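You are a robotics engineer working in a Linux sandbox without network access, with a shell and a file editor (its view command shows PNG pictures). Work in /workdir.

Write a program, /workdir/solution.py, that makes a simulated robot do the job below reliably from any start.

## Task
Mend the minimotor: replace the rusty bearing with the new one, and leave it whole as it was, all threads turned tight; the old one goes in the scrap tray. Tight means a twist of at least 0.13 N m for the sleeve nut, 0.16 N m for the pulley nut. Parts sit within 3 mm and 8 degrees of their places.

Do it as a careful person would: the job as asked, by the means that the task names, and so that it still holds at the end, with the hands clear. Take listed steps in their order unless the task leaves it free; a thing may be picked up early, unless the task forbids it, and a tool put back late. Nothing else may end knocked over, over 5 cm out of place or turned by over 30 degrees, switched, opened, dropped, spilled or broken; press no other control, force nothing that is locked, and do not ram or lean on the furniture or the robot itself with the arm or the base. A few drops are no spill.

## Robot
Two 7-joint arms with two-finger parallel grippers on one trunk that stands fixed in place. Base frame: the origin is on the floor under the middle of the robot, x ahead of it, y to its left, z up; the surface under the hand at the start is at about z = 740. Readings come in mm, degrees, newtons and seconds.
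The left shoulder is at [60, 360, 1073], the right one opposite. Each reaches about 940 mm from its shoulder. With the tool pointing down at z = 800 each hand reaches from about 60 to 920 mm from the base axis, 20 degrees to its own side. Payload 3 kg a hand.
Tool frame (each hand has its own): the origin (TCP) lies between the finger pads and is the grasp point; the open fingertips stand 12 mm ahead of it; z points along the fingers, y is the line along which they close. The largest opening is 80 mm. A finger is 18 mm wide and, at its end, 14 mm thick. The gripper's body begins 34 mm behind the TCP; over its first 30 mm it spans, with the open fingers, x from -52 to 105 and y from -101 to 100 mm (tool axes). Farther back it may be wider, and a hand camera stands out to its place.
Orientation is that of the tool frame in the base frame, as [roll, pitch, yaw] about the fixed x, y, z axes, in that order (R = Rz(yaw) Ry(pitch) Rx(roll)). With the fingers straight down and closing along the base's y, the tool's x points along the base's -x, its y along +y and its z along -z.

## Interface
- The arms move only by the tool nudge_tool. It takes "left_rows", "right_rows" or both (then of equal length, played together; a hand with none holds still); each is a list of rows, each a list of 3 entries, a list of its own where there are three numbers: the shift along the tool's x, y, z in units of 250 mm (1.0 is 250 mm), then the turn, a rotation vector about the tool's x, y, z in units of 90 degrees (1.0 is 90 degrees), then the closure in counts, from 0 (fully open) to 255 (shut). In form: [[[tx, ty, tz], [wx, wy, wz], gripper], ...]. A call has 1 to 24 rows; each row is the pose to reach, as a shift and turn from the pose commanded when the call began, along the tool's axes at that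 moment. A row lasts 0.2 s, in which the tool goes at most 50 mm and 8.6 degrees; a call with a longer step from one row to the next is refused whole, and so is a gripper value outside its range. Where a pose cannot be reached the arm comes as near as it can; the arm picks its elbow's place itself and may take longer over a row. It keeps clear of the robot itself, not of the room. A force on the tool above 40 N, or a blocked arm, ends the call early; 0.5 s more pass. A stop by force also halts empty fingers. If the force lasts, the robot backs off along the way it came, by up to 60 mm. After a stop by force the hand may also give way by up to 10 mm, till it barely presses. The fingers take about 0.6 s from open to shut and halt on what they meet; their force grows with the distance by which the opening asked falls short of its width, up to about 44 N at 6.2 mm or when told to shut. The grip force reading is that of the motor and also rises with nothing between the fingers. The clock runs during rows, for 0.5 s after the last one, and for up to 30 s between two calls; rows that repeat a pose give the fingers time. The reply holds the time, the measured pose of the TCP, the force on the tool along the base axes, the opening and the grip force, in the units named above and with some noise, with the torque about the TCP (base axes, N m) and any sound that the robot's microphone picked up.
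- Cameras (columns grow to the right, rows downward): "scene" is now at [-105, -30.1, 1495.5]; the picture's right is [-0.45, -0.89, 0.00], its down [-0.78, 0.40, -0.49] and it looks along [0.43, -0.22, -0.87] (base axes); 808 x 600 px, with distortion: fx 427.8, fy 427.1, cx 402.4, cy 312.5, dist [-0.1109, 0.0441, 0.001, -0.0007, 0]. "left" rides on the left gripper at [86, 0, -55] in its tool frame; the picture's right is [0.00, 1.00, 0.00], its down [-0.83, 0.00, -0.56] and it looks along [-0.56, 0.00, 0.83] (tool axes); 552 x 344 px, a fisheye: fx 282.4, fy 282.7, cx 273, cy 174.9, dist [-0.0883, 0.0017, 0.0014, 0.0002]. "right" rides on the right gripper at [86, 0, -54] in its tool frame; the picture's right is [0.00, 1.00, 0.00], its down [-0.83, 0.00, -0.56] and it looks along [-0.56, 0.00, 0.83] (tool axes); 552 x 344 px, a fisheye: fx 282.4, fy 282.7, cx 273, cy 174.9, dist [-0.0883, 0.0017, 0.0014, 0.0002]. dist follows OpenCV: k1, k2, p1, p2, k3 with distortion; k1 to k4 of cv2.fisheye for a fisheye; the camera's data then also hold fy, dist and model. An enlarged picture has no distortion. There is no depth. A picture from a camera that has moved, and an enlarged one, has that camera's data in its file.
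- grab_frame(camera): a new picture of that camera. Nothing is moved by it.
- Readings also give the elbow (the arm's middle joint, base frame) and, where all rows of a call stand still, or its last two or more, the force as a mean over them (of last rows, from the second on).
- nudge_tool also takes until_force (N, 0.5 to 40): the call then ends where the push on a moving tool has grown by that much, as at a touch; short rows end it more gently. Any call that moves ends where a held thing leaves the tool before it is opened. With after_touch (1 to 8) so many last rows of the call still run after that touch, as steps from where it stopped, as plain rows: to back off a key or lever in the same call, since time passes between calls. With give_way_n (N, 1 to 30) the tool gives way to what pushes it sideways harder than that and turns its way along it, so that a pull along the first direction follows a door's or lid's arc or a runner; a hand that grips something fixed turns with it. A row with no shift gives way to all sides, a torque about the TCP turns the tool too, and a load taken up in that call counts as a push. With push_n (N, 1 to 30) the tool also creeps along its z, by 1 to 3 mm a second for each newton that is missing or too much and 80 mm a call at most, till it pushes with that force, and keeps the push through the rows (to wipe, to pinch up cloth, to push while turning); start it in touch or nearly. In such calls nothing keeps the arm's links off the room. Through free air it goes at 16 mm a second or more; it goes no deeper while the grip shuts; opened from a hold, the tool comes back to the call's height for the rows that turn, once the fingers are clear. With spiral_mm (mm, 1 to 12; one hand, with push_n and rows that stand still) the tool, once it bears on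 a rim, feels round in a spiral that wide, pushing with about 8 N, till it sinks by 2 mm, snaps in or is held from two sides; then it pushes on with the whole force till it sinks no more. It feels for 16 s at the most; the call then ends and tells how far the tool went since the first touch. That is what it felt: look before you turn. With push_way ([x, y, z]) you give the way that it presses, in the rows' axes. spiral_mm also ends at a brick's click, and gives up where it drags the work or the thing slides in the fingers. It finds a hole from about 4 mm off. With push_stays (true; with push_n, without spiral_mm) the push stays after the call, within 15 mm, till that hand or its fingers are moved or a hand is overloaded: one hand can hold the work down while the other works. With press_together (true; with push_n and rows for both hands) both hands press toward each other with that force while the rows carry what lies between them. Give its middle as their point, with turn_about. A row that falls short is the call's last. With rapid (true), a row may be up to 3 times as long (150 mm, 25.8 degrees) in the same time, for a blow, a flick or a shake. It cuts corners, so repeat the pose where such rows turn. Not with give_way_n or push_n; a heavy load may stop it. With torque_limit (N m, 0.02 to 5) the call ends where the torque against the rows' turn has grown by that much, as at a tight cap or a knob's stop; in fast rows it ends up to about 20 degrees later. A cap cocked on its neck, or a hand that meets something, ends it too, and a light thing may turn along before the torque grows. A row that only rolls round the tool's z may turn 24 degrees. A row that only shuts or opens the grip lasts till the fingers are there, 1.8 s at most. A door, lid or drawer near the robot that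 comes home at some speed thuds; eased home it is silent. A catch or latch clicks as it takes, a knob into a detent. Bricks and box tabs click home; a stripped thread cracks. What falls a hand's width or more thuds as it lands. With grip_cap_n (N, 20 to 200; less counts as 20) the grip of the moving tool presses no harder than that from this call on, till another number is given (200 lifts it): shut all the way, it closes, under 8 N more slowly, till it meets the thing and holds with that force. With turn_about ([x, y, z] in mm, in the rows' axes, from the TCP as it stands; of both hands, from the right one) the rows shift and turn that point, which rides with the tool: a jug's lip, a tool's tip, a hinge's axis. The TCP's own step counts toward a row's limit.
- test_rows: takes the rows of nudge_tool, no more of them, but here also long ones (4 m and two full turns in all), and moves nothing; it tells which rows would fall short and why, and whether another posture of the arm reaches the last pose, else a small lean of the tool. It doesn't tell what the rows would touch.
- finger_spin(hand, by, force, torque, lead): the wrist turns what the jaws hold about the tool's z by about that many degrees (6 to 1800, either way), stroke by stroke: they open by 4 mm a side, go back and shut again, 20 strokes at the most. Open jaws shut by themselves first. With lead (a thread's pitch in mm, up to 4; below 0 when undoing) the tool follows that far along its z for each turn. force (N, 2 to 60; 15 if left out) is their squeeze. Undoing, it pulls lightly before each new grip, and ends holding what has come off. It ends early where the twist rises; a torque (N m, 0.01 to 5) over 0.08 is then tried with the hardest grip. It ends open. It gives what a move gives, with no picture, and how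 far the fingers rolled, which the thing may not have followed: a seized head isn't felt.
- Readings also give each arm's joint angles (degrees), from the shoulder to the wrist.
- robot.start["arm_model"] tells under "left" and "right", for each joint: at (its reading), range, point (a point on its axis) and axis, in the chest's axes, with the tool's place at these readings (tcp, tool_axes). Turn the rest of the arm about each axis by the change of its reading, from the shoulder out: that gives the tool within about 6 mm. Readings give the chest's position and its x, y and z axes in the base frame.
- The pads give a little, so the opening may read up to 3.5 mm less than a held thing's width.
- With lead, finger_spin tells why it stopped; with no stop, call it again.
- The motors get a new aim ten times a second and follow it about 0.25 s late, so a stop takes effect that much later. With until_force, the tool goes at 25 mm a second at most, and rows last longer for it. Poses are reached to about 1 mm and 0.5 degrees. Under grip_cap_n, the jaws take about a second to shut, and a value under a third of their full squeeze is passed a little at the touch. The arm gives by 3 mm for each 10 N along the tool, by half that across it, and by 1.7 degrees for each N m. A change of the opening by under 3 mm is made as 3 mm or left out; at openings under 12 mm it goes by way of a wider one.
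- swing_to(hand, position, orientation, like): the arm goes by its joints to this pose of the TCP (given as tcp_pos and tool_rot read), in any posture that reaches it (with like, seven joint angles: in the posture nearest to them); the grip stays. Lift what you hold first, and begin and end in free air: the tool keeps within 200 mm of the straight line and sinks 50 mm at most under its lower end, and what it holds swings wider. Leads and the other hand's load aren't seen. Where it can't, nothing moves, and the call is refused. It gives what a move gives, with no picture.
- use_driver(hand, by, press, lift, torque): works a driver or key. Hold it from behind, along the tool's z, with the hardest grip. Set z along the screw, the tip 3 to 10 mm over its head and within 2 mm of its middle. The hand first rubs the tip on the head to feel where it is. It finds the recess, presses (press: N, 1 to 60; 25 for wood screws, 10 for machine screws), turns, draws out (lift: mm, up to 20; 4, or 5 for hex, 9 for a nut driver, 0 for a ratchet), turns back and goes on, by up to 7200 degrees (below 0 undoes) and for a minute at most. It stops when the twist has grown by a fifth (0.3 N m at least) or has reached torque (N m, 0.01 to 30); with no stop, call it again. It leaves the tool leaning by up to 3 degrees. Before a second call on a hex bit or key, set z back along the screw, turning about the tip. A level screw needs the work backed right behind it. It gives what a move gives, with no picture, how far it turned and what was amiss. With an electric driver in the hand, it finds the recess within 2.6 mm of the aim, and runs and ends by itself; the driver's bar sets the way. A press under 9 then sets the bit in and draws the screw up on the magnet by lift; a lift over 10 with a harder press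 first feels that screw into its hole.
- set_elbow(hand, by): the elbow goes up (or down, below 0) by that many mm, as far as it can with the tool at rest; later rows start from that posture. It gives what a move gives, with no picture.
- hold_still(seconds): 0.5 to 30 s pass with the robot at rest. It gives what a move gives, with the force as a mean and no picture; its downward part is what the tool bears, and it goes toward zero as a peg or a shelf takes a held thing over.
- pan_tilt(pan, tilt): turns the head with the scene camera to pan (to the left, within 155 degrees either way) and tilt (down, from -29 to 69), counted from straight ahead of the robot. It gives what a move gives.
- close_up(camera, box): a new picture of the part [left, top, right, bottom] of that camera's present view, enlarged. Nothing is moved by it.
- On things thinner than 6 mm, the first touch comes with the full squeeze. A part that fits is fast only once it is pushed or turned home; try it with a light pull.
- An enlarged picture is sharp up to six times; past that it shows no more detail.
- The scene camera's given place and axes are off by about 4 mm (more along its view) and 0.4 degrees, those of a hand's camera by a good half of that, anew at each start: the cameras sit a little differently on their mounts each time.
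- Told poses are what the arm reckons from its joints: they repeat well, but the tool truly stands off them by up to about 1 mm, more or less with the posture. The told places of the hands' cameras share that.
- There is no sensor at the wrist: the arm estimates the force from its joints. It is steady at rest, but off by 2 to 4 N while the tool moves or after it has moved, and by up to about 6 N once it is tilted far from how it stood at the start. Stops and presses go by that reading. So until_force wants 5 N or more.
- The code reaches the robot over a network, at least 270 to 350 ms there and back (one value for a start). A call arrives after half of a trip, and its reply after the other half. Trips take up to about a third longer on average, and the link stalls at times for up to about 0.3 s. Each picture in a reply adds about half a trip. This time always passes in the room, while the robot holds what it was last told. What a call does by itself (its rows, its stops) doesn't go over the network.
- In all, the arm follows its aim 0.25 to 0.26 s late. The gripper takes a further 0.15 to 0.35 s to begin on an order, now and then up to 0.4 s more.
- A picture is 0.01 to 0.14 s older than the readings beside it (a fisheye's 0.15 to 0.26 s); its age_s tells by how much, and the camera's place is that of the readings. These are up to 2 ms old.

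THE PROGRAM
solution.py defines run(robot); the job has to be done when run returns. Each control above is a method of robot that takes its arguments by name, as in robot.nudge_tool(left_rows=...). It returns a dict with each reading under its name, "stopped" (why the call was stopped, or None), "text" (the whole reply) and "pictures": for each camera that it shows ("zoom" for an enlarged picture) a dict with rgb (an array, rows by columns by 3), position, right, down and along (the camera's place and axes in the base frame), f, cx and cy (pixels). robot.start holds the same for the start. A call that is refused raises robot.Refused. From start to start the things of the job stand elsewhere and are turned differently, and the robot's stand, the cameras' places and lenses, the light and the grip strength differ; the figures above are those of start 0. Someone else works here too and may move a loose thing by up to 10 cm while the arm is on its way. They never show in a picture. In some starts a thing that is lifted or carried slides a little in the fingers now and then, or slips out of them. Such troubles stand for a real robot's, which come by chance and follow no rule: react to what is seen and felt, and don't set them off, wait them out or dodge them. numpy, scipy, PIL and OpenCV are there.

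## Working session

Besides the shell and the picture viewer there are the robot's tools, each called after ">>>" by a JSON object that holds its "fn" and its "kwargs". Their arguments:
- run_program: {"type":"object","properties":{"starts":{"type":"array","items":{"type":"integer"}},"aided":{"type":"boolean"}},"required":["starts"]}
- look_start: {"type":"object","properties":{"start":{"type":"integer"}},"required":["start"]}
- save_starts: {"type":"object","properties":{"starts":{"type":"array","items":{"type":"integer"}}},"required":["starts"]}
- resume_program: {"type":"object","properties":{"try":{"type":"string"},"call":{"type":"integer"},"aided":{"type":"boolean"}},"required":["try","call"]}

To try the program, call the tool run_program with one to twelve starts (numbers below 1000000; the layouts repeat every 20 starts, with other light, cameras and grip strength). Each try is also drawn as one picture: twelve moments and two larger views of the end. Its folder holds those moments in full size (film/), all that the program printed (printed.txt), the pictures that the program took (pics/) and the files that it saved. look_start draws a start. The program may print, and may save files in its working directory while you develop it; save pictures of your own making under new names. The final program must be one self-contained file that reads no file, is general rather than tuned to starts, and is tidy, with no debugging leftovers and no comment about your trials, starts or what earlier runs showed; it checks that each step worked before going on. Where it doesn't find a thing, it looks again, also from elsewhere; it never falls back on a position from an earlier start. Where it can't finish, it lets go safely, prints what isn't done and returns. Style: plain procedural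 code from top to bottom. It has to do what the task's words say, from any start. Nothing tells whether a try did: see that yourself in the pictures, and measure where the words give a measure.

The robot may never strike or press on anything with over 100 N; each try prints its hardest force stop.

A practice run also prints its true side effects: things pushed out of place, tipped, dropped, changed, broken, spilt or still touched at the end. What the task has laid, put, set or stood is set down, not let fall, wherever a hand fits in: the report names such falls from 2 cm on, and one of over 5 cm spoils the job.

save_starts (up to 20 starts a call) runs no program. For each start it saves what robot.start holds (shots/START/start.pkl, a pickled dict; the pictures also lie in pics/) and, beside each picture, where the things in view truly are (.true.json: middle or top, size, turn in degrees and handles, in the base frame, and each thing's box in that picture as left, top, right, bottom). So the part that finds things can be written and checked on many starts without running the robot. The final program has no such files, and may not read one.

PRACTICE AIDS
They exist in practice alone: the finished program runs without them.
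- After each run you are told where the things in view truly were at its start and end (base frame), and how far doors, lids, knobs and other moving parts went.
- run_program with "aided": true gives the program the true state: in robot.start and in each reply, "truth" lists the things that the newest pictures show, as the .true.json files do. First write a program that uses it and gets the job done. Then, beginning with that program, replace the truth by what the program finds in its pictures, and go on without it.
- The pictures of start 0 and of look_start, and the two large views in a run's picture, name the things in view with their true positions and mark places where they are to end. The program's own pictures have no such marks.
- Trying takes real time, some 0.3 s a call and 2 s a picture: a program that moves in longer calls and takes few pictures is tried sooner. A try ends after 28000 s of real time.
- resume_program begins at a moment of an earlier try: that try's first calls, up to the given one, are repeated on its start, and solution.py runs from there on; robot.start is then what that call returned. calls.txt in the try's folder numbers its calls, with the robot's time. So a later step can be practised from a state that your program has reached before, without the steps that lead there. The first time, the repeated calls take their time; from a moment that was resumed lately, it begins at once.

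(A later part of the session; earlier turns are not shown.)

```bash
cd /workdir && ls dev | head -80 && wc -l dev/main.py dev/main_v3g.py solution.py && cp dev/main.py dev/main_v3h.py && python3 dev/lg.py 042_start213 590 604 2 | cut -c1-200 | head -50
```

```text
ba.py
build.py
cal0.pkl
cal1.pkl
cal4.pkl
cal6.pkl
dropview.py
ds.py
ev.py
ev2.py
ev3.py
fails.py
fake.py
hooks.py
ik.py
ikfit.py
lg.py
lib0.py
log.sh
main.py
main_v1.py
main_v2.py
main_v3a.py
main_v3b.py
main_v3d.py
main_v3f.py
main_v3g.py
mont.py
prof.py
room.py
story.py
summ.py
sv.py
sv1.py
sv2.py
u.py
vis.py
x_drop.py
x_mid.py
x_trust.py
  1595 dev/main.py
  1551 dev/main_v3g.py
  1843 solution.py
  4989 total
590 1066.3 . l 10r {'until_force': 8} [515.8, 336.2, 788.2] [179.8, -41.9, -121.8] F [3.7, -3.9, -1.4] M [0.23, 0.19, -0.38] w 60.2 g 0.1 j7 29.7 J [-25, 31, 18, 125, 26, 57, 30] E [280, 436, 1302]
591 1068.2 . l 1r [515.8, 336.3, 788.2] [-179.9, -42.1, -122.0] F [3.2, -2.0, 1.0] M [0.16, 0.41, -0.3] w 49.0 g 41.8 j7 29.4 J [-26, 31, 18, 125, 26, 57, 29] E [280, 437, 1302]
592 1070.1 . l 5r {'until_force': 30} [516.1, 337.1, 794.5] [180.0, -42.1, -122.0] F [1.8, -3.3, -3.5] M [0.16, 0.18, -0.48] w 49.0 g 41.9 j7 29.6 J [-26, 30, 18, 125, 26, 58, 30] E [277, 436, 1305]
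593 1071.6 . l 3r {'until_force': 15} [515.4, 336.4, 802.5] [-180.0, -42.2, -122.0] F [2.4, -3.4, -3.5] M [0.1, 0.3, -0.63] w 49.0 g 41.7 j7 29.8 J [-26, 29, 18, 125, 27, 58, 30] E [272, 434, 1310]
593 1071.6 > fit end shield
594 1074.5 . l 10r [515.2, 336.6, 974.8] [-180.0, -42.1, -122.0] F [4.1, -3.0, -1.9] M [0.3, 0.31, -0.6] w 49.0 g 41.7 j7 36.0 J [-27, 8, 18, 125, 29, 79, 36] E [181, 393, 1375]
595 1077.1 . l 9r [455.3, 197.1, 983.3] [-179.7, -41.9, -105.5] F [3.0, -2.3, -1.7] M [0.23, 0.26, -0.3] w 49.0 g 42.4 j7 48.6 J [-18, -9, 26, 145, 53, 64, 49] E [92, 333, 1397]
595 1077.1 > measure_grip left
596 1077.1 match m015 measure_grip met 0.46 pose [456.14 196.74 952.23 -0.44 0.35 -137.27] off [0.64 -0.64 0.2 -0.11 0.05 16.2] cpu 0.1
596 1077.1 truth [('end shield', [456.0, 196.0, 968.0], -90.0), ('new bearing', [455.0, 196.0, 871.0], 158.0)]
596 1077.1 match m016 measure_grip met 0.46 pose [456.14 196.74 952.23 -0.44 0.35 -136.36] off [0.64 -0.64 0.2 -0.11 0.05 17.1] cpu 0.6
596 1077.1 truth [('end shield', [456.0, 196.0, 968.0], -90.0), ('new bearing', [455.0, 196.0, 871.0], 158.0)]
596 1077.1 < measure_grip True
597 1079.8 . l 3r [455.0, 197.6, 955.9] [180.0, -42.5, -105.4] F [3.7, -4.1, -2.4] M [0.41, 0.38, -0.37] w 49.0 g 41.8 j7 46.0 J [-18, -5, 26, 145, 54, 60, 46] E [114, 339, 1394]
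597 1079.8 > measure_grip left
598 1079.8 match m017 measure_grip met 0.53 pose [455.37 197.13 925.11 -0.48 0.28 48.1] off [-0.27 0.17 0.27 0.06 -0.03 -19.18] cpu 0.1
598 1079.8 truth [('end shield', [455.0, 196.0, 941.0], -90.0), ('new bearing', [455.0, 196.0, 871.0], 158.0)]
598 1079.8 < measure_grip True
598 1079.8 > seat left [455.26 197.3 854.96 -0.61 0. 0.] 908.96
599 1081.8 . l 3r [455.2, 197.7, 943.9] [179.8, -42.0, -105.3] F [2.7, -4.7, -4.5] M [0.18, 0.12, -0.23] w 49.0 g 42.2 j7 45.4 J [-18, -4, 26, 146, 54, 58, 45] E [122, 341, 1393]
600 1086.7 . l 20r {'until_force': 6} [454.7, 197.4, 905.1] [179.8, -42.0, -105.3] F [3.0, -4.3, -2.0] M [0.43, 0.16, -0.24] w 49.0 g 42.2 j7 41.7 J [-17, 2, 26, 146, 55, 53, 42] E [154, 350, 1385]
601 1090.0 . l 13r {'until_force': 6} [455.0, 197.1, 886.1] [180.0, -42.5, -105.5] F [2.6, -2.6, -2.1] M [0.05, 0.23, -0.34] w 49.0 g 41.4 j7 39.3 J [-17, 6, 26, 146, 56, 50, 39] E [172, 355, 1380] ST
601 1090.0 < seat
602 1091.5 . l 1r [455.1, 197.2, 886.2] [180.0, -42.5, -105.4] F [2.8, -2.5, 0.3] M [0.04, 0.24, -0.35] w 60.2 g 0.0 j7 39.3 J [-17, 6, 26, 146, 56, 50, 39] E [172, 355, 1380]
603 1093.1 . l 4r [454.6, 197.5, 920.8] [180.0, -42.4, -105.4] F [1.1, -3.4, -1.1] M [0.12, -0.04, -0.41] w 60.2 g 0.0 j7 42.7 J [-17, 0, 26, 146, 55, 55, 43] E [142, 347, 1389]
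603 1093.1 > check_place end shield [455.37 196.63 854.96 -0.61 0. 0.] 2.50
603 1093.1 > sight left end shield [455.37 196.63 854.96 -0.61 0. 0.]
604 1093.1 match m018 sight met 0.42 pose [455.43 196.86 854.93 -0.61 0. -107.23] off [0.05 0.24 -0.03 0. 0. -107.23] cpu 0.1
604 1093.1 truth [('end shield', [455.0, 196.0, 871.0], -90.0), ('new bearing', [455.0, 196.0, 871.0], 158.0)]
604 1093.1 match m019 with_turn met 0.62 pose [455.43 196.89 854.98 -0.67 0. -99.15] off [0.01 0.02 0.02 -0.06 0. -99.15] cpu 0.1
604 1093.1 truth [('end shield', [455.0, 196.0, 871.0], -90.0), ('new bearing', [455.0, 196.0, 871.0], 158.0)]
604 1093.1 < sight [455.43 196.89 854.98 -0.67 0. -99.15]
604 1093.1 < fit True
604 1093.1 dev stop
604 1093.1 END
```

```bash
cd /workdir && diff dev/main_v3g.py dev/main.py | cut -c1-140
```

```text
40,41c40,41
< SHIELD = [(9.2, 27), (21, 27), (21, 0), (25, 0), (25, 6), (55.4, 6), (55.4, 12.2), (54.6, 14), (25.1, 14),
<           (25.1, 30.4), (24.1, 32), (9.2, 32)]
---
> SHIELD = [(9.2, 22), (20.2, 22), (20.2, 6), (49.2, 6), (49.2, 0), (52, 0), (52, 6), (55.4, 6), (55.4, 12.2),
>           (54.6, 14), (25.1, 14), (25.1, 30.4), (24.1, 32), (9.2, 32)]
344,345c344,346
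<     if hand["holds"] and held_as_usual(hand):
<         level = BOARD_TOP + SHAFT_TOP + 8 + max(16, start[2] - held_pose(hand)[2])
---
>     if hand["holds"]:
>         hangs = start[2] - held_pose(hand)[2] if held_as_usual(hand) else max(43, size_of(hand["holds"]))
>         level = BOARD_TOP + SHAFT_TOP + 8 + max(16, hangs)
484a486,490
> def inside_board(job, points):
>     from_middle = np.abs(seen_from(job["board"], points)[..., :2] + [BOARD_TO_MOTOR, 0])
>     return (np.divide(BOARD_SIZE, 2) - from_middle).min(-1)
> 
> 
487,489c493,500
<     on_board = np.abs(seen_from(job["board"], points)[..., :2] + [BOARD_TO_MOTOR, 0]) < np.divide(BOARD_SIZE, 2)
<     in_tray = np.abs(seen_from(job["tray"], points)[..., :2]) < np.divide(TRAY_SIZE, 2)
<     return BOARD_TOP + np.where(in_tray.all(-1), TRAY_FLOOR, np.where(on_board.all(-1), 0, -BOARD_THICKNESS))
---
>     over_tray = (np.abs(seen_from(job["tray"], points)[..., :2]) < np.divide(TRAY_SIZE, 2)).all(-1)
>     return BOARD_TOP + np.where(over_tray, TRAY_FLOOR, np.where(inside_board(job, points) > 0, 0, -BOARD_THICKNESS))
> 
> 
> def free_gap(job, part, points):
>     """The least distance from the points to the obstacles and to the leaflet that leans behind the board."""
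>     x, y, z = seen_from(job["board"], points).T
>     return min(np.max([155 + z / 2 - x, y - 160, z - 255], 0).min(), gap_to(obstacles(job, part), points))
493c504
<     """The open hand's room, from the leaflet behind the board too; the ground and its own part may be nearer."""
---
>     """The open hand's room; the ground and its own part may be nearer than the rest."""
495,497c506,513
<     x, y, z = seen_from(job["board"], points).T
<     return min(np.max([155 + z / 2 - x, y - 160, z - 255], 0).min(), gap_to(obstacles(job, part), points),
<                3 * (points[:, 2] - ground(job, points)).min(), 3 * gap_to(solids_of(part), points))
---
>     return min(free_gap(job, part, points), 3 * (points[:, 2] - ground(job, points)).min(),
>                3 * gap_to(solids_of(part), points))
> 
> 
> def room_at(job, part, place):
>     """How far a part that stands at a place keeps from other things and from the board's edges."""
>     to_edge = abs(inside_board(job, place[:3]))
>     return min(free_gap(job, part, raised(place, 5)[None, :3]), to_edge) - radius_of(part)
607c623,624
<     edges = [rim(r, z) for r, z in shape if r > 0] + [rim(r, 14, x, y) for x, y, r in part.get("holes", [])]
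---
>     edges = [rim(r, z) for r, z in shape if r > 0]
>     edges += [rim(r, 14 if eye[2] > 10 else 6, x, y) for x, y, r in part.get("holes", [])]
1101a1119,1129
> def wall_grips(part):
>     """Ways to grip the upside-down shield between its bore and its rim, leaning so that it can be tipped over."""
>     choices = []
>     for yaw in YAW_STEPS:
>         ahead, aside, up = thing_axes(part["at"])[:, 2] @ turned(yaw)
>         for side in (1, -1) if abs(aside) < 0.07 else ():
>             point = on_axis(part["at"], 2) + turned(yaw) @ [-2.5, 36 * side, 0]
>             choices.append((abs(yaw) / 30, np.r_[point, yaw, bearing_of([-up, -ahead]) - 38], 38))
>     return choices
> 
> 
1106a1135,1136
>     if part["shape"] is SHIELD and part["at"][4] > 140:
>         return best_choice(robot, job, dict(part, at=None), wall_grips(part))
1160c1190
<     """Grip a part; the jaws bring it to their middle and square to them."""
---
>     """Grip a part; the jaws square it to them, and bring it to their middle unless they have it by a wall."""
1166c1196
<     askew = axes[:, 2] @ across
---
>     askew, aside = axes[:, 2] @ across, (hand["tcp"] - middle) @ across
1168c1198
<     note_grip(hand, centred(part, middle + across * ((hand["tcp"] - middle) @ across),
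---
>     note_grip(hand, centred(part, middle + across * aside * (abs(aside) < 20),
1298,1299c1328,1332
<     """Where a part comes to rest that is let go at a pose: upright, on its side or upside down."""
<     rest = centred(part, middle_of(part, pose), thing_axes(np.r_[pose[:4], 90 * round(pose[4] / 90), pose[5]]))
---
>     """Where a part ends that is let go at a pose and tips over its lowest edge: upright, lying or upside down."""
>     tilt = 180 * (pose[4] > 80) if part["shape"] is SHIELD else 90 * round(pose[4] / 90)
>     before, after = (turned(pose[5]) @ about([0, 1, 0], angle) for angle in (pose[4], tilt))
>     edge = min(([r, 0, z] for r, z in part["shape"]), key=lambda corner: before[2] @ corner)
>     rest = np.r_[pose[:3] + (before - after) @ edge, pose[3], tilt, pose[5]]
1305c1338
<     hand, choices = job[part["hand"]], []
---
>     hand, choices, tips = job[part["hand"]], [], part["shape"] is SHIELD
1307c1340
<     for lean in [standing] * bool(-42 < standing < 62) + list(range(-42, 63, 4)):
---
>     for lean in [standing] * bool(-42 < standing < 62) + list(range(-42, 71 if tips else 63, 4)):
1311,1313c1344,1346
<         rest = round(at_rest(job, part, held)[4])
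<         off, slack = abs(held[4] - rest), 10 if rest or part["shape"] is SLEEVE else 25
<         effort = rest * 0.7 + off + 10 * max(0, off - slack) + 2 * drop
---
>         rest = at_rest(job, part, held)
>         off, slack = abs(held[4] - rest[4]), 10 if rest[4] or part["shape"] is SLEEVE else 70 if tips else 25
>         effort = rest[4] * 0.7 + off + 10 * max(0, off - slack) + 2 * drop
1315c1348
<             offset = turned(first + step) @ np.r_[middle_of(part, held)[:2], lowest(part, held) - drop]
---
>             offset = turned(first + step) @ np.r_[middle_of(part, rest)[:2], lowest(part, held) - drop]
1320a1354,1362
> def leans_on_fingers(hand, pose):
>     return hand["holds"]["shape"] is SHIELD and held_pose(hand, pose)[4] > 40
> 
> 
> def drawn_back(pose, by):
>     """A pose farther back and so steep that the shield slides off the finger in its bore."""
>     return np.r_[pose[:3] + by * turned(pose[3])[:, 0], pose[3], 35]
> 
> 
1325c1367
<     middle = middle_of(part, held_pose(hand, pose))
---
>     middle = middle_of(part, at_rest(job, part, held_pose(hand, pose)))
1340a1383,1386
>     if leans_on_fingers(hand, pose):
>         open_jaws(robot, hand)
>         for by in (8, 100):
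>             move(robot, hand, drawn_back(pose, by), 3)
1355,1358d1400
< def room_at(job, part, place):
<     return gap_to(obstacles(job, part), raised(place, 5)[None, :3]) - radius_of(part)
< 
< 
1365c1407,1409
<     def can_be_taken(pose):
---
>     def suits(pose):
>         if leans_on_fingers(hand, pose) and clearance(job, part, drawn_back(pose, 100), hand["gauge"]) < 2:
>             return False
1374c1418
<         pose = best_choice(robot, job, part, landings(job, part, places), can_be_taken)[0] if places else None
---
>         pose = best_choice(robot, job, part, landings(job, part, places), suits)[0] if places else None
```

```bash
cd /workdir && sed -n 1,560p dev/main.py
```

```text
"""Mend the minimotor: strip it, swap the rusty bearing for the new one and build it up again.

The left hand takes the motor apart and parks the parts on the board; the right hand changes the
bearing. A part that gets away is looked for, stood up again if need be, and taken anew.

Lengths are in mm, angles in degrees. A hand's pose is [x, y, z, yaw, lean]. A thing's pose is
[x, y, z] of the middle of its foot, its turn about its own axis, its tilt, and that tilt's heading.
"""
import cv2
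import numpy as np
from scipy.optimize import least_squares
from scipy.spatial.transform import Rotation

# ---------------------------------------------------------------- the kit's dimensions

BOARD_THICKNESS = 17
BOARD_TOP = 740.0 + BOARD_THICKNESS
BOARD_SIZE = (270, 660)
BOARD_TO_MOTOR = 10               # the motor's axis lies so far beyond the board's middle
TRAY_SIZE = (100, 120)
TRAY_RIM, TRAY_FLOOR = 22, 4      # heights from here on count from the board's top
BODY_TOP, SHAFT_TOP, STUD_TOP, STUD_RADIUS = 106, 179, 128, 45
PEGS = [(-92, 130, 2.2, 12), (-92, 182, 2.2, 12), (-98, 240, 3.6, 9), (60, 280, 5.6, 9)]   # x, y, radius, height
TRAVEL = BOARD_TOP + 230          # at this height the fingers clear the motor
SWING = TRAVEL + 70               # the same for a move by the joints, which may dip
NEAREST = 230                     # the hands look no nearer to the trunk than this
ELBOW_ROOM = 586                  # a joint farther than this to the motor's right is too near the wall
LEAN = 42                         # keeps the palm off the shaft when gripping low on it
PLAY = 10.5                       # the open jaws are so much wider than what they take
YAW_STEPS = range(-270, 271, 15)
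UP = np.array([0.0, 0.0, 1.0])
RESTS = (0, 79, 90, 180)          # the tilts at which the parts can lie on level ground

# Profiles as (radius, height), round the section from the bore's foot.
NUT = [(4.3, 0), (7, 0), (7, 3.5), (13.8, 3.5), (13.8, 14.5), (4.6, 14.5), (4.3, 14.2)]
PULLEY = [(6.6, 0), (28.1, 0), (28.1, 1.4), (20, 7), (28.1, 12.6), (28.1, 14.1), (14, 14.1), (14, 23.1),
          (13.5, 23.8), (6.6, 23.8)]
COLLAR = [(6.6, 0), (12.1, 0), (12.1, 11.6), (11.8, 12), (7.5, 12), (6.6, 11.1)]
SLEEVE = [(2.8, 0), (5.9, 0), (5.9, 19.9), (9.8, 19.9), (9.8, 32), (3.15, 32), (2.8, 31.6)]
SHIELD = [(9.2, 22), (20.2, 22), (20.2, 6), (49.2, 6), (49.2, 0), (52, 0), (52, 6), (55.4, 6), (55.4, 12.2),
          (54.6, 14), (25.1, 14), (25.1, 30.4), (24.1, 32), (9.2, 32)]
BEARING = [(8.75, 1), (9.7, 0), (20, 0), (20, 12), (16.6, 12), (12.2, 12), (9.7, 12), (8.7, 11.4)]
VENTS = [(39.05 * np.cos(a), 39.05 * np.sin(a), 4.3)
         for a in np.radians([-54, -27, 0, 27, 54, 126, 153, 180, 207, 234])]
STUD_HOLES = [(0, STUD_RADIUS, 3.3), (0, -STUD_RADIUS, 3.3)]


def make_parts():
    """The parts in the order in which they come off.

    home: the foot's place on the motor; mouth: the foot's height where it first meets a close fit;
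    park: its place on the board; key: if it has a right turn, the angle after which that repeats.
    In the usual grip the TCP is `hold` over the foot, the hand stands at `yaw` and `lean`, and the
    jaws read `width`; waist is the height and width for other grips, stem the same for a toppled part.
    A nut rises by `thread` on its thread, needs `turn` degrees to run down it, and gets `stroke` degrees
    from one twist of the wrist.
    tint is the logarithm of red and of blue against green; a two_faced part looks the same upside down,
    so `up` keeps track of where its top points; a sighting with the credit `sure` ends a search.
    """
    sleeve = dict(shape=SLEEVE, mouth=STUD_TOP, hold=35.5, yaw=-30, width=18.7, waist=(27, 18.7), stem=(4, 10.7),
                  pitch=0.8, thread=5, turn=2200, stroke=120, tight=0.13, sure=0.28)
    bearing = dict(shape=BEARING, home=(0, 0, 108), mouth=130, hold=17, yaw=-60, lean=LEAN, width=39,
                   waist=(8, 39), two_faced=True, hand="right")
    parts = {
        "pulley nut": dict(shape=NUT, home=(0, 0, 167), mouth=SHAFT_TOP, park=(100, 250), hold=15, yaw=30,
                           width=26.7, waist=(10, 26.7), pitch=1.25, thread=8, turn=2160, stroke=240, tight=0.16,
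                           tint=(0.2, -0.76)),
        "pulley": dict(shape=PULLEY, home=(0, 0, 142), mouth=167, park=(-35, 280), hold=28, yaw=0,
                       width=27.5, waist=(7, 55), key=360),
        "collar": dict(shape=COLLAR, home=(0, 0, 130), mouth=167, park=(25, 240), hold=17.5, yaw=-90,
                       width=23, waist=(8, 23), two_faced=True, tint=(0.37, -0.58)),
        "left sleeve nut": dict(sleeve, home=(0, STUD_RADIUS, 112), park=(-30, 205)),
        "right sleeve nut": dict(sleeve, home=(0, -STUD_RADIUS, 112), park=(-35, 145)),
        "end shield": dict(shape=SHIELD, holes=VENTS + STUD_HOLES, home=(0, 0, 98), mouth=152, park=(55, 150),
                           hold=31.5, yaw=60, lean=LEAN, width=49.6, waist=(31.5, 49.6), key=180),
        "rusty bearing": dict(bearing, tint=(0.33, -0.25)),
        "new bearing": dict(bearing, blue=True),
    }
    usual = dict(hand="left", lean=0, thread=0, tint=(-0.02, -0.02), sure=0.22, up=UP, at=None)
    return {name: {**usual, **part, "name": name, "missed": []} for name, part in parts.items()}


class Trouble(Exception):
    """A step didn't work."""


class OutOfReach(Trouble):
    """The arm fell short of a pose, or was stopped on its way."""


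class Lost(Trouble):
    """A part isn't in the fingers, or not where it should be."""


# ---------------------------------------------------------------- geometry

def about(axis, angle):
    return cv2.Rodrigues(np.radians(np.multiply(axis, angle, dtype=float)))[0]


def turned(angle):
    return about([0, 0, 1], angle)


def bearing_of(vector):
    return np.degrees(np.arctan2(vector[1], vector[0]))


def tool_axes(pose):
    """Fingers down; at yaw 0 the camera is on the robot's side, and a lean brings it on top."""
    return turned(pose[3]) @ about([0, 1, 0], pose[4]) @ np.diag([-1.0, 1.0, -1.0])


def thing_axes(pose):
    return turned(pose[5]) @ about([0, 1, 0], pose[4]) @ turned(pose[3] - pose[5])


def thing_pose(foot, axes):
    x, y, z = axes[:, 2]
    tilt, heading = bearing_of([z, np.hypot(x, y)]), bearing_of([x, y])
    return np.r_[foot, bearing_of(axes[:, 0] @ thing_axes([0, 0, 0, 0, tilt, heading])), tilt, heading]


def upright(x, y, z, turn=0.0):
    return np.array([x, y, z, turn, 0, 0], float)


def nudged(pose, by):
    """A thing's pose shifted along the base's axes and turned about its own."""
    return thing_pose(pose[:3] + by[:3], thing_axes(pose) @ about(by[3:], 1))


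def wrapped(angle, period=360):
    return (angle + period / 2) % period - period / 2


def shifted(pose, by):
    return np.r_[pose[:3] + by, pose[3:]]


def raised(pose, by):
    return shifted(pose, [0, 0, by])


def at_height(pose, z):
    return raised(pose, z - pose[2])


def apart(pose, other):
    return np.linalg.norm(pose[:2] - other[:2])


def spot(frame, x, y, z=0.0):
    """The pose of a place given in the axes of the motor, the board or the tray."""
    return shifted(frame, turned(frame[3]) @ [x, y, z])


def seen_from(frame, points):
    return (points - frame[:3]) @ thing_axes(frame)


def grid(reach, step, first=(1, 0, 0), second=(0, 1, 0)):
    line = np.arange(-reach, reach + step / 2, step)
    return line[:, None, None] * np.array(first) + line[None, :, None] * np.array(second)


def height_of(part):
    return max(z for _, z in part["shape"])


def radius_of(part):
    return max(r for r, _ in part["shape"])


def size_of(part):
    """The radius of the ball round a part."""
    return np.hypot(radius_of(part), height_of(part) / 2)


def on_axis(pose, height):
    return pose[:3] + height * thing_axes(pose)[:, 2]


def middle_of(part, pose):
    return on_axis(pose, height_of(part) / 2)


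def centred(part, middle, axes):
    return thing_pose(middle - axes[:, 2] * height_of(part) / 2, axes)


def turned_over(part, pose):
    return centred(part, middle_of(part, pose), thing_axes(pose) @ about([1, 0, 0], 180))


def lowest(part, pose):
    tilt = np.radians(pose[4])
    return pose[2] + min(z * np.cos(tilt) - r * np.sin(tilt) for r, z in part["shape"])


# ---------------------------------------------------------------- moving a hand

def make_hand(robot, name, side):
    hand = dict(name=name, side=side, opening=80, holds=None, lens=np.zeros(6), arm=robot.start["arm_model"][name],
                chest=np.array(robot.start["chest position"]))
    take_readings(hand, robot.start)
    hand["aim"] = hand["tcp"], hand["axes"]
    camera = as_picture(robot.start["pictures"][name])
    hand["mount"] = dict(camera, position=(camera["position"] - hand["tcp"]) @ hand["axes"],
                         axes=hand["axes"].T @ camera["axes"])
    return hand


def take_readings(hand, reply):
    name = hand["name"]
    hand.update(tcp=np.array(reply[name + "_tcp_pos"], float), width=reply[name + "_width"],
                axes=Rotation.from_euler("xyz", reply[name + "_tool_rot"], degrees=True).as_matrix(),
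                squeeze=reply[name + "_grip_force"], joints=reply[name + "_joint angles"])


def azimuth(hand, place):
    return bearing_of(place[:2] - hand["arm"]["point"][0][:2])


def arm_at(hand, joints):
    """The joints' places and axes, the TCP and the tool's axes at these joint angles."""
    arm, shift, turn, places, axes = hand["arm"], hand["chest"], np.eye(3), [], []
    for point, axis, angle in zip(arm["point"], arm["axis"], np.subtract(joints, arm["at"])):
        places.append(shift + turn @ point)
        axes.append(turn @ axis)
        turn = turn @ about(axis, angle)
        shift = places[-1] - turn @ point
    return np.array(places), np.array(axes), shift + turn @ arm["tcp"], turn @ np.transpose(arm["tool_axes"])


def postures(hand, poses, joints=None):
    """The joint angles with which the arm will follow these poses, for it turns its joints as little as it can."""
    path = [np.array(joints or hand["joints"], float)]
    for pose in np.repeat(poses, 2, axis=0):
        places, axes, tcp, tool = arm_at(hand, path[-1])
        off = np.r_[(pose[:3] - tcp) / 300, Rotation.from_matrix(tool_axes(pose) @ tool.T).as_rotvec()]
        change = np.degrees(np.linalg.pinv(np.c_[np.cross(axes, tcp - places) / 300, axes].T, 1e-3) @ off)
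        path.append(np.clip(path[-1] + change / max(1, np.abs(change).max() / 15), *np.transpose(hand["arm"]["range"])))
    return path


def easy_posture(hand, pose):
    """The joint angles for a pose with the elbow up and the arm untwisted."""
    heading = azimuth(hand, pose)
    roughly = [-hand["side"] * heading, 0, 0, 130, 0, 60, hand["side"] * (pose[3] - heading)]
    return postures(hand, [pose] * 6, roughly)[-1]


def clears_wall(hand, path, margin=0):
    """Whether the arm keeps off the wall in these postures, or at least comes no nearer to it."""
    now, *then = (arm_at(hand, joints)[0][2:, 1].min() for joints in [hand["joints"], *path])
    return min(then) > min(hand["wall"] + margin, now - 2)


def pose_of(hand):
    """The commanded pose; the wrist's angles tell which way round the yaw is wound."""
    (tcp, axes), (twist, bend, wrist) = hand["aim"], hand["joints"][4:]
    wound = azimuth(hand, tcp) + hand["side"] * (wrist + twist * np.cos(np.radians(bend)))
    return np.r_[tcp, wound + wrapped(bearing_of(axes[:, 1]) - 90 - wound), bearing_of([-axes[2, 2], axes[2, 0]])]


def in_units(hand, rows):
    """Rows of (shift, turn, opening) in mm and degrees as the robot takes them."""
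    return {hand["name"] + "_rows": [
        [[float(s) / 250 for s in shift], [float(t) / 90 for t in turn], int(round(255 * (1 - opening / 80)))]
        for shift, turn, opening in rows]}


def play(robot, hand, rows, **options):
    """Run rows and keep track of the commanded pose, from which the next rows will count."""
    reply = robot.nudge_tool(**in_units(hand, rows), **options)
    take_readings(hand, reply)
    shift, turn, hand["opening"] = rows[-1]
    tcp, axes = hand["aim"]
    tcp, axes = tcp + axes @ shift, axes @ about(turn, 1)
    off = np.r_[hand["tcp"] - tcp, Rotation.from_matrix(hand["axes"] @ axes.T).as_rotvec(degrees=True)]
    if "spiral_mm" not in options:
        off = np.where(np.abs(off) > 1, off, 0.5 * off)
    hand["aim"] = tcp + off[:3], about(off[3:], 1) @ axes
    if hand["holds"] and not grips(hand):
        part, hand["holds"] = hand["holds"], None
        raise Lost(f"the {part['name']} slipped out")
    return reply


def grips(hand):
    return hand["squeeze"] > 10 and abs(hand["width"] - hand["gauge"]) < 2.5


def still(hand, count):
    return [(np.zeros(3), np.zeros(3), hand["opening"])] * count


def line_to(start, goal, step, turn_step=8):
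    count = max(np.linalg.norm(goal[:3] - start[:3]) / step, np.linalg.norm(goal[3:] - start[3:]) / turn_step)
    return list(np.linspace(start, goal, int(count) + 2)[1:])


def rows_for(hand, poses):
    """The rows that lead through these poses; their turn goes on past half a circle without a jump."""
    (tcp, axes), rows = hand["aim"], []
    for pose in poses:
        turn = Rotation.from_matrix(axes.T @ tool_axes(pose)).as_rotvec(degrees=True)
        if rows and np.linalg.norm(turn - rows[-1][1]) > 180:
            turn *= 1 - 360 / np.linalg.norm(turn)
        rows.append(((pose[:3] - tcp) @ axes, turn, hand["opening"]))
    return rows


def slide(robot, hand, goal, step, **options):
    """Go straight towards a pose; tells whether that ended early, as at a touch."""
    poses = line_to(pose_of(hand), goal, step)
    for done in range(0, len(poses), 20):
        part_way = (poses + [goal])[done:done + 20]
        if done and np.linalg.norm(hand["tcp"] - poses[done - 1][:3]) > 5:
            break
        if play(robot, hand, rows_for(hand, part_way), **options)["stopped"]:
            return True
    return False


def move(robot, hand, goal, step=35):
    """Go straight to a pose through free air."""
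    for _ in range(3):
        if not clears_wall(hand, postures(hand, line_to(pose_of(hand), goal, 35))):
            raise OutOfReach(f"the {hand['name']} arm would touch the wall")
        if slide(robot, hand, goal, step):
            raise OutOfReach(f"the {hand['name']} hand was stopped on its way")
        if np.linalg.norm(hand["tcp"] - goal[:3]) < 3:
            return
    raise OutOfReach(f"the {hand['name']} hand doesn't reach {np.round(goal[:3])}")


def route(hand, goal):
    """Up, across and down; what is held upright goes no higher than it must to clear the shaft."""
    start, level = pose_of(hand), TRAVEL
    if apart(goal, start) < 10 and np.abs(goal[3:] - start[3:]).max() < 10:
        return [goal]
    if hand["holds"]:
        hangs = start[2] - held_pose(hand)[2] if held_as_usual(hand) else max(43, size_of(hand["holds"]))
        level = BOARD_TOP + SHAFT_TOP + 8 + max(16, hangs)
    rise = [at_height(start, level)] if start[2] < level - 2 else []
    return rise + ([at_height(goal, level), goal] if goal[2] < level else [goal])


def swing_over(robot, hand, goal):
    """Go by the joints to high over a pose, into the easy posture."""
    goal = at_height(goal, max(goal[2], SWING))
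    top, like = at_height(pose_of(hand), goal[2]), easy_posture(hand, goal)
    if not clears_wall(hand, np.linspace(postures(hand, line_to(pose_of(hand), top, 35))[-1], like, 12)):
        return
    slide(robot, hand, top, 20)
    angles = Rotation.from_matrix(tool_axes(goal)).as_euler("xyz", degrees=True)
    try:
        reply = robot.swing_to(hand=hand["name"], position=goal[:3].tolist(), orientation=angles.tolist(),
                               like=like.tolist())
    except robot.Refused:
        return
    take_readings(hand, reply)
    hand["aim"] = hand["tcp"], hand["axes"]


def travel(robot, hand, goal):
    """Go to a pose by the route; an arm that has wound itself up, or falls short on the way, swings there."""
    if abs(hand["joints"][2]) > 75 and not hand["holds"] and apart(goal, hand["tcp"]) > 20:
        swing_over(robot, hand, goal)
    try:
        for pose in route(hand, goal):
            move(robot, hand, pose, 20 if hand["holds"] else 35)
    except OutOfReach:
        swing_over(robot, hand, goal)
        for pose in route(hand, goal):
            move(robot, hand, pose, 20)


def wrist_allows(hand, pose):
    return abs((pose[3] - azimuth(hand, pose)) * hand["side"] + 45) < 157


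def reaches(robot, hand, goal):
    """Whether the arm gets to a pose, and has room to spare on the route or after a swing."""
    poses = [pose_of(hand)]
    for corner in route(hand, goal):
        poses += list(np.linspace(poses[-1], corner, 17)[1:])
    if not any(clears_wall(hand, path, 14)
               for path in (postures(hand, poses), [easy_posture(hand, at_height(goal, SWING))])):
        return False
    return "fall short" not in robot.test_rows(**in_units(hand, rows_for(hand, poses[2::2])))["text"]


def set_jaws(robot, hand, opening):
    if opening != hand["opening"]:
        play(robot, hand, [(np.zeros(3), np.zeros(3), opening)])


def open_jaws(robot, hand):
    hand["holds"] = None
    set_jaws(robot, hand, hand["gauge"] + PLAY)


def stand_by(robot, job, hand):
    """Wait beyond the board's end, out of the other hand's way and short of the wall."""
    travel(robot, hand, np.array([560, job["board"][1] + 480 * hand["side"], TRAVEL + 130, 0, 0]))


def note_grip(hand, pose):
    hand["grip"] = (pose[:3] - hand["tcp"]) @ hand["axes"], hand["axes"].T @ thing_axes(pose)


def held_pose(hand, pose=None):
    """The held part's pose: now, or with the hand at another pose."""
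    tcp, tool = (hand["tcp"], hand["axes"]) if pose is None else (pose[:3], tool_axes(pose))
    foot, axes = hand["grip"]
    return thing_pose(tcp + tool @ foot, tool @ axes)


def pose_for(hand, place):
    """The hand's pose that stands the held part upright at a place, turned as the place is if it has a key."""
    part, (foot, axes) = hand["holds"], hand["grip"]
    pose = np.array([0, 0, 0, place[3] + part["yaw"], bearing_of([-axes[2, 2], axes[0, 2]])])
    if "key" in part:
        pose[3] += wrapped(place[3] - held_pose(hand, pose)[3], part["key"])
    return shifted(pose, place[:3] - tool_axes(pose) @ foot)


def held_as_usual(hand):
    part = hand["holds"]
    x, y, z, yaw, lean = pose_for(hand, upright(0, 0, 0)) - [0, 0, part["hold"], part["yaw"], part["lean"]]
    return hand["gauge"] == part["width"] and np.hypot(x, y) < 4 and -3 < z < 8 and abs(yaw) < 25 and abs(lean) < 4.5


# ---------------------------------------------------------------- keeping the hand clear

def filled(x0, x1, y0, y1, z0, z1):
    return np.mgrid[x0:x1:5j, y0:y1:11j, z0:z1:5j].reshape(3, -1).T


HAND_BODY = np.concatenate([filled(-20, 20, -101, 101, -60, -34), filled(-32, 32, -101, 101, -150, -60),
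                            filled(-52, -30, -25, 25, -84, -44), filled(30, 85, -5, 5, -100, -68),
                            filled(-55, 55, -55, 55, -260, -105)])
CAMERA_BODY = filled(-13, 13, -13, 13, -25, 0)
FINGER = np.concatenate([filled(-9, 9, 0, 15, -8, 12), filled(-9, 9, 0, 26, -34, -8)])


def hand_points(hand, pose, width):
    """Points that fill the hand, with its jaws open for that width."""
    finger = FINGER + [0, (width + PLAY) / 2, 0]
    camera = CAMERA_BODY @ hand["mount"]["axes"].T + hand["mount"]["position"]
    return np.concatenate([HAND_BODY, camera, finger, finger * [1, -1, 1]]) @ tool_axes(pose).T + pose[:3]


def solids_of(part):
    """A solid is (pose, half length, half width, corner radius, height)."""
    return [] if part["at"] is None else [(part["at"], 0, 0, r, z) for r, z in part["shape"] if r > 9 and z > 0]


def obstacles(job, part, body_top=BODY_TOP):
    """The motor with its box and blocks, the pegs, the tray's walls and the other parts, as solids."""
    board, tray = job["board"], job["tray"]
    solids = [(board, 0, 0, radius, height) for radius, height in ((56, body_top), (6.3, 167), (4, SHAFT_TOP))]
    solids += [(spot(board, 65, 0), 11, 19, 4, 92)]
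    solids += [(spot(board + [0, 0, 0, turn, 0, 0], 64.5, 0), 5, 10, 4, 30) for turn in (45, 135, 225, 315)]
    solids += [(spot(board, x, y), 0, 0, radius, height) for x, y, radius, height in PEGS]
    x, y = np.divide(TRAY_SIZE, 2) - 1.5
    for s in (1, -1):
        solids += [(spot(board, 0, s * STUD_RADIUS), 0, 0, 3, STUD_TOP),
                   (spot(tray, s * x, 0), 0, y, 1.5, TRAY_RIM), (spot(tray, 0, s * y), x, 0, 1.5, TRAY_RIM)]
    others = [other for other in job["parts"].values() if other["name"] != part["name"]]
    return solids + [solid for other in others for solid in solids_of(other)]


def gap_to(solids, points):
    """About the least distance from the points to the solids; 0 or less for a point inside."""
    gaps = [np.inf]
    for pose, length, width, radius, height in solids:
        x, y, z = np.abs(seen_from(pose, points) - [0, 0, height / 2]).T
        gaps.append(np.maximum(np.hypot((x - length).clip(0), (y - width).clip(0)) - radius, z - height / 2).min())
    return min(gaps)


def inside_board(job, points):
    from_middle = np.abs(seen_from(job["board"], points)[..., :2] + [BOARD_TO_MOTOR, 0])
    return (np.divide(BOARD_SIZE, 2) - from_middle).min(-1)


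def ground(job, points):
    """The height of the table, the board or the tray's floor under these points."""
    over_tray = (np.abs(seen_from(job["tray"], points)[..., :2]) < np.divide(TRAY_SIZE, 2)).all(-1)
    return BOARD_TOP + np.where(over_tray, TRAY_FLOOR, np.where(inside_board(job, points) > 0, 0, -BOARD_THICKNESS))


def free_gap(job, part, points):
    """The least distance from the points to the obstacles and to the leaflet that leans behind the board."""
    x, y, z = seen_from(job["board"], points).T
    return min(np.max([155 + z / 2 - x, y - 160, z - 255], 0).min(), gap_to(obstacles(job, part), points))


def clearance(job, part, pose, width):
    """The open hand's room; the ground and its own part may be nearer than the rest."""
    points = hand_points(job[part["hand"]], pose, width)
    return min(free_gap(job, part, points), 3 * (points[:, 2] - ground(job, points)).min(),
               3 * gap_to(solids_of(part), points))


def room_at(job, part, place):
    """How far a part that stands at a place keeps from other things and from the board's edges."""
    to_edge = abs(inside_board(job, place[:3]))
    return min(free_gap(job, part, raised(place, 5)[None, :3]), to_edge) - radius_of(part)


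def best_choice(robot, job, part, choices, suits=lambda pose: True):
    """Of (cost, pose, width) choices the cheapest that has room, is in reach and suits; a tight one costs more.

    Returns its pose and width, or None for both.
    """
    hand, best, least = job[part["hand"]], (None, None), np.inf
    for cost, pose, width in sorted(choices, key=lambda choice: choice[0]):
        if cost >= least:
            break
        gap = clearance(job, part, pose, width) if wrist_allows(hand, pose) else 0
        cost += 4 * max(0, 5.5 - gap)
        if gap > 1.5 and cost < least and reaches(robot, hand, pose) and suits(pose):
            best, least = (pose, width), cost
    return best


# ---------------------------------------------------------------- pictures

def as_picture(data, lens=np.zeros(6)):
    axes = np.stack([data["right"], data["down"], data["along"]], 1)
    return corrected(dict(data, position=np.array(data["position"]), axes=axes), lens)


def corrected(picture, lens):
    """The picture with its camera shifted and turned along its own axes."""
    return dict(picture, position=picture["position"] + picture["axes"] @ lens[:3],
                axes=picture["axes"] @ about(lens[3:], 1))


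def project(picture, points):
    x, y, z = np.moveaxis((points - picture["position"]) @ picture["axes"], -1, 0)
    k = picture.get("dist")
    if picture.get("model") == "fisheye":
        radius = np.hypot(x, y) + 1e-9
        angle = np.arctan2(radius, z)
        scale = angle * np.polyval([k[3], k[2], k[1], k[0], 1], angle ** 2) / radius
    else:
        z = np.maximum(z, 1e-3)
        scale = 1 / z if k is None else np.polyval([k[4], k[1], k[0], 1], (x * x + y * y) / z ** 2) / z
    return np.stack([picture["f"] * x * scale + picture["cx"],
                     picture.get("fy", picture["f"]) * y * scale + picture["cy"]], -1)


def sample(image, pixels):
    pixels = pixels.clip(-9, 9999).astype(np.float32)
```

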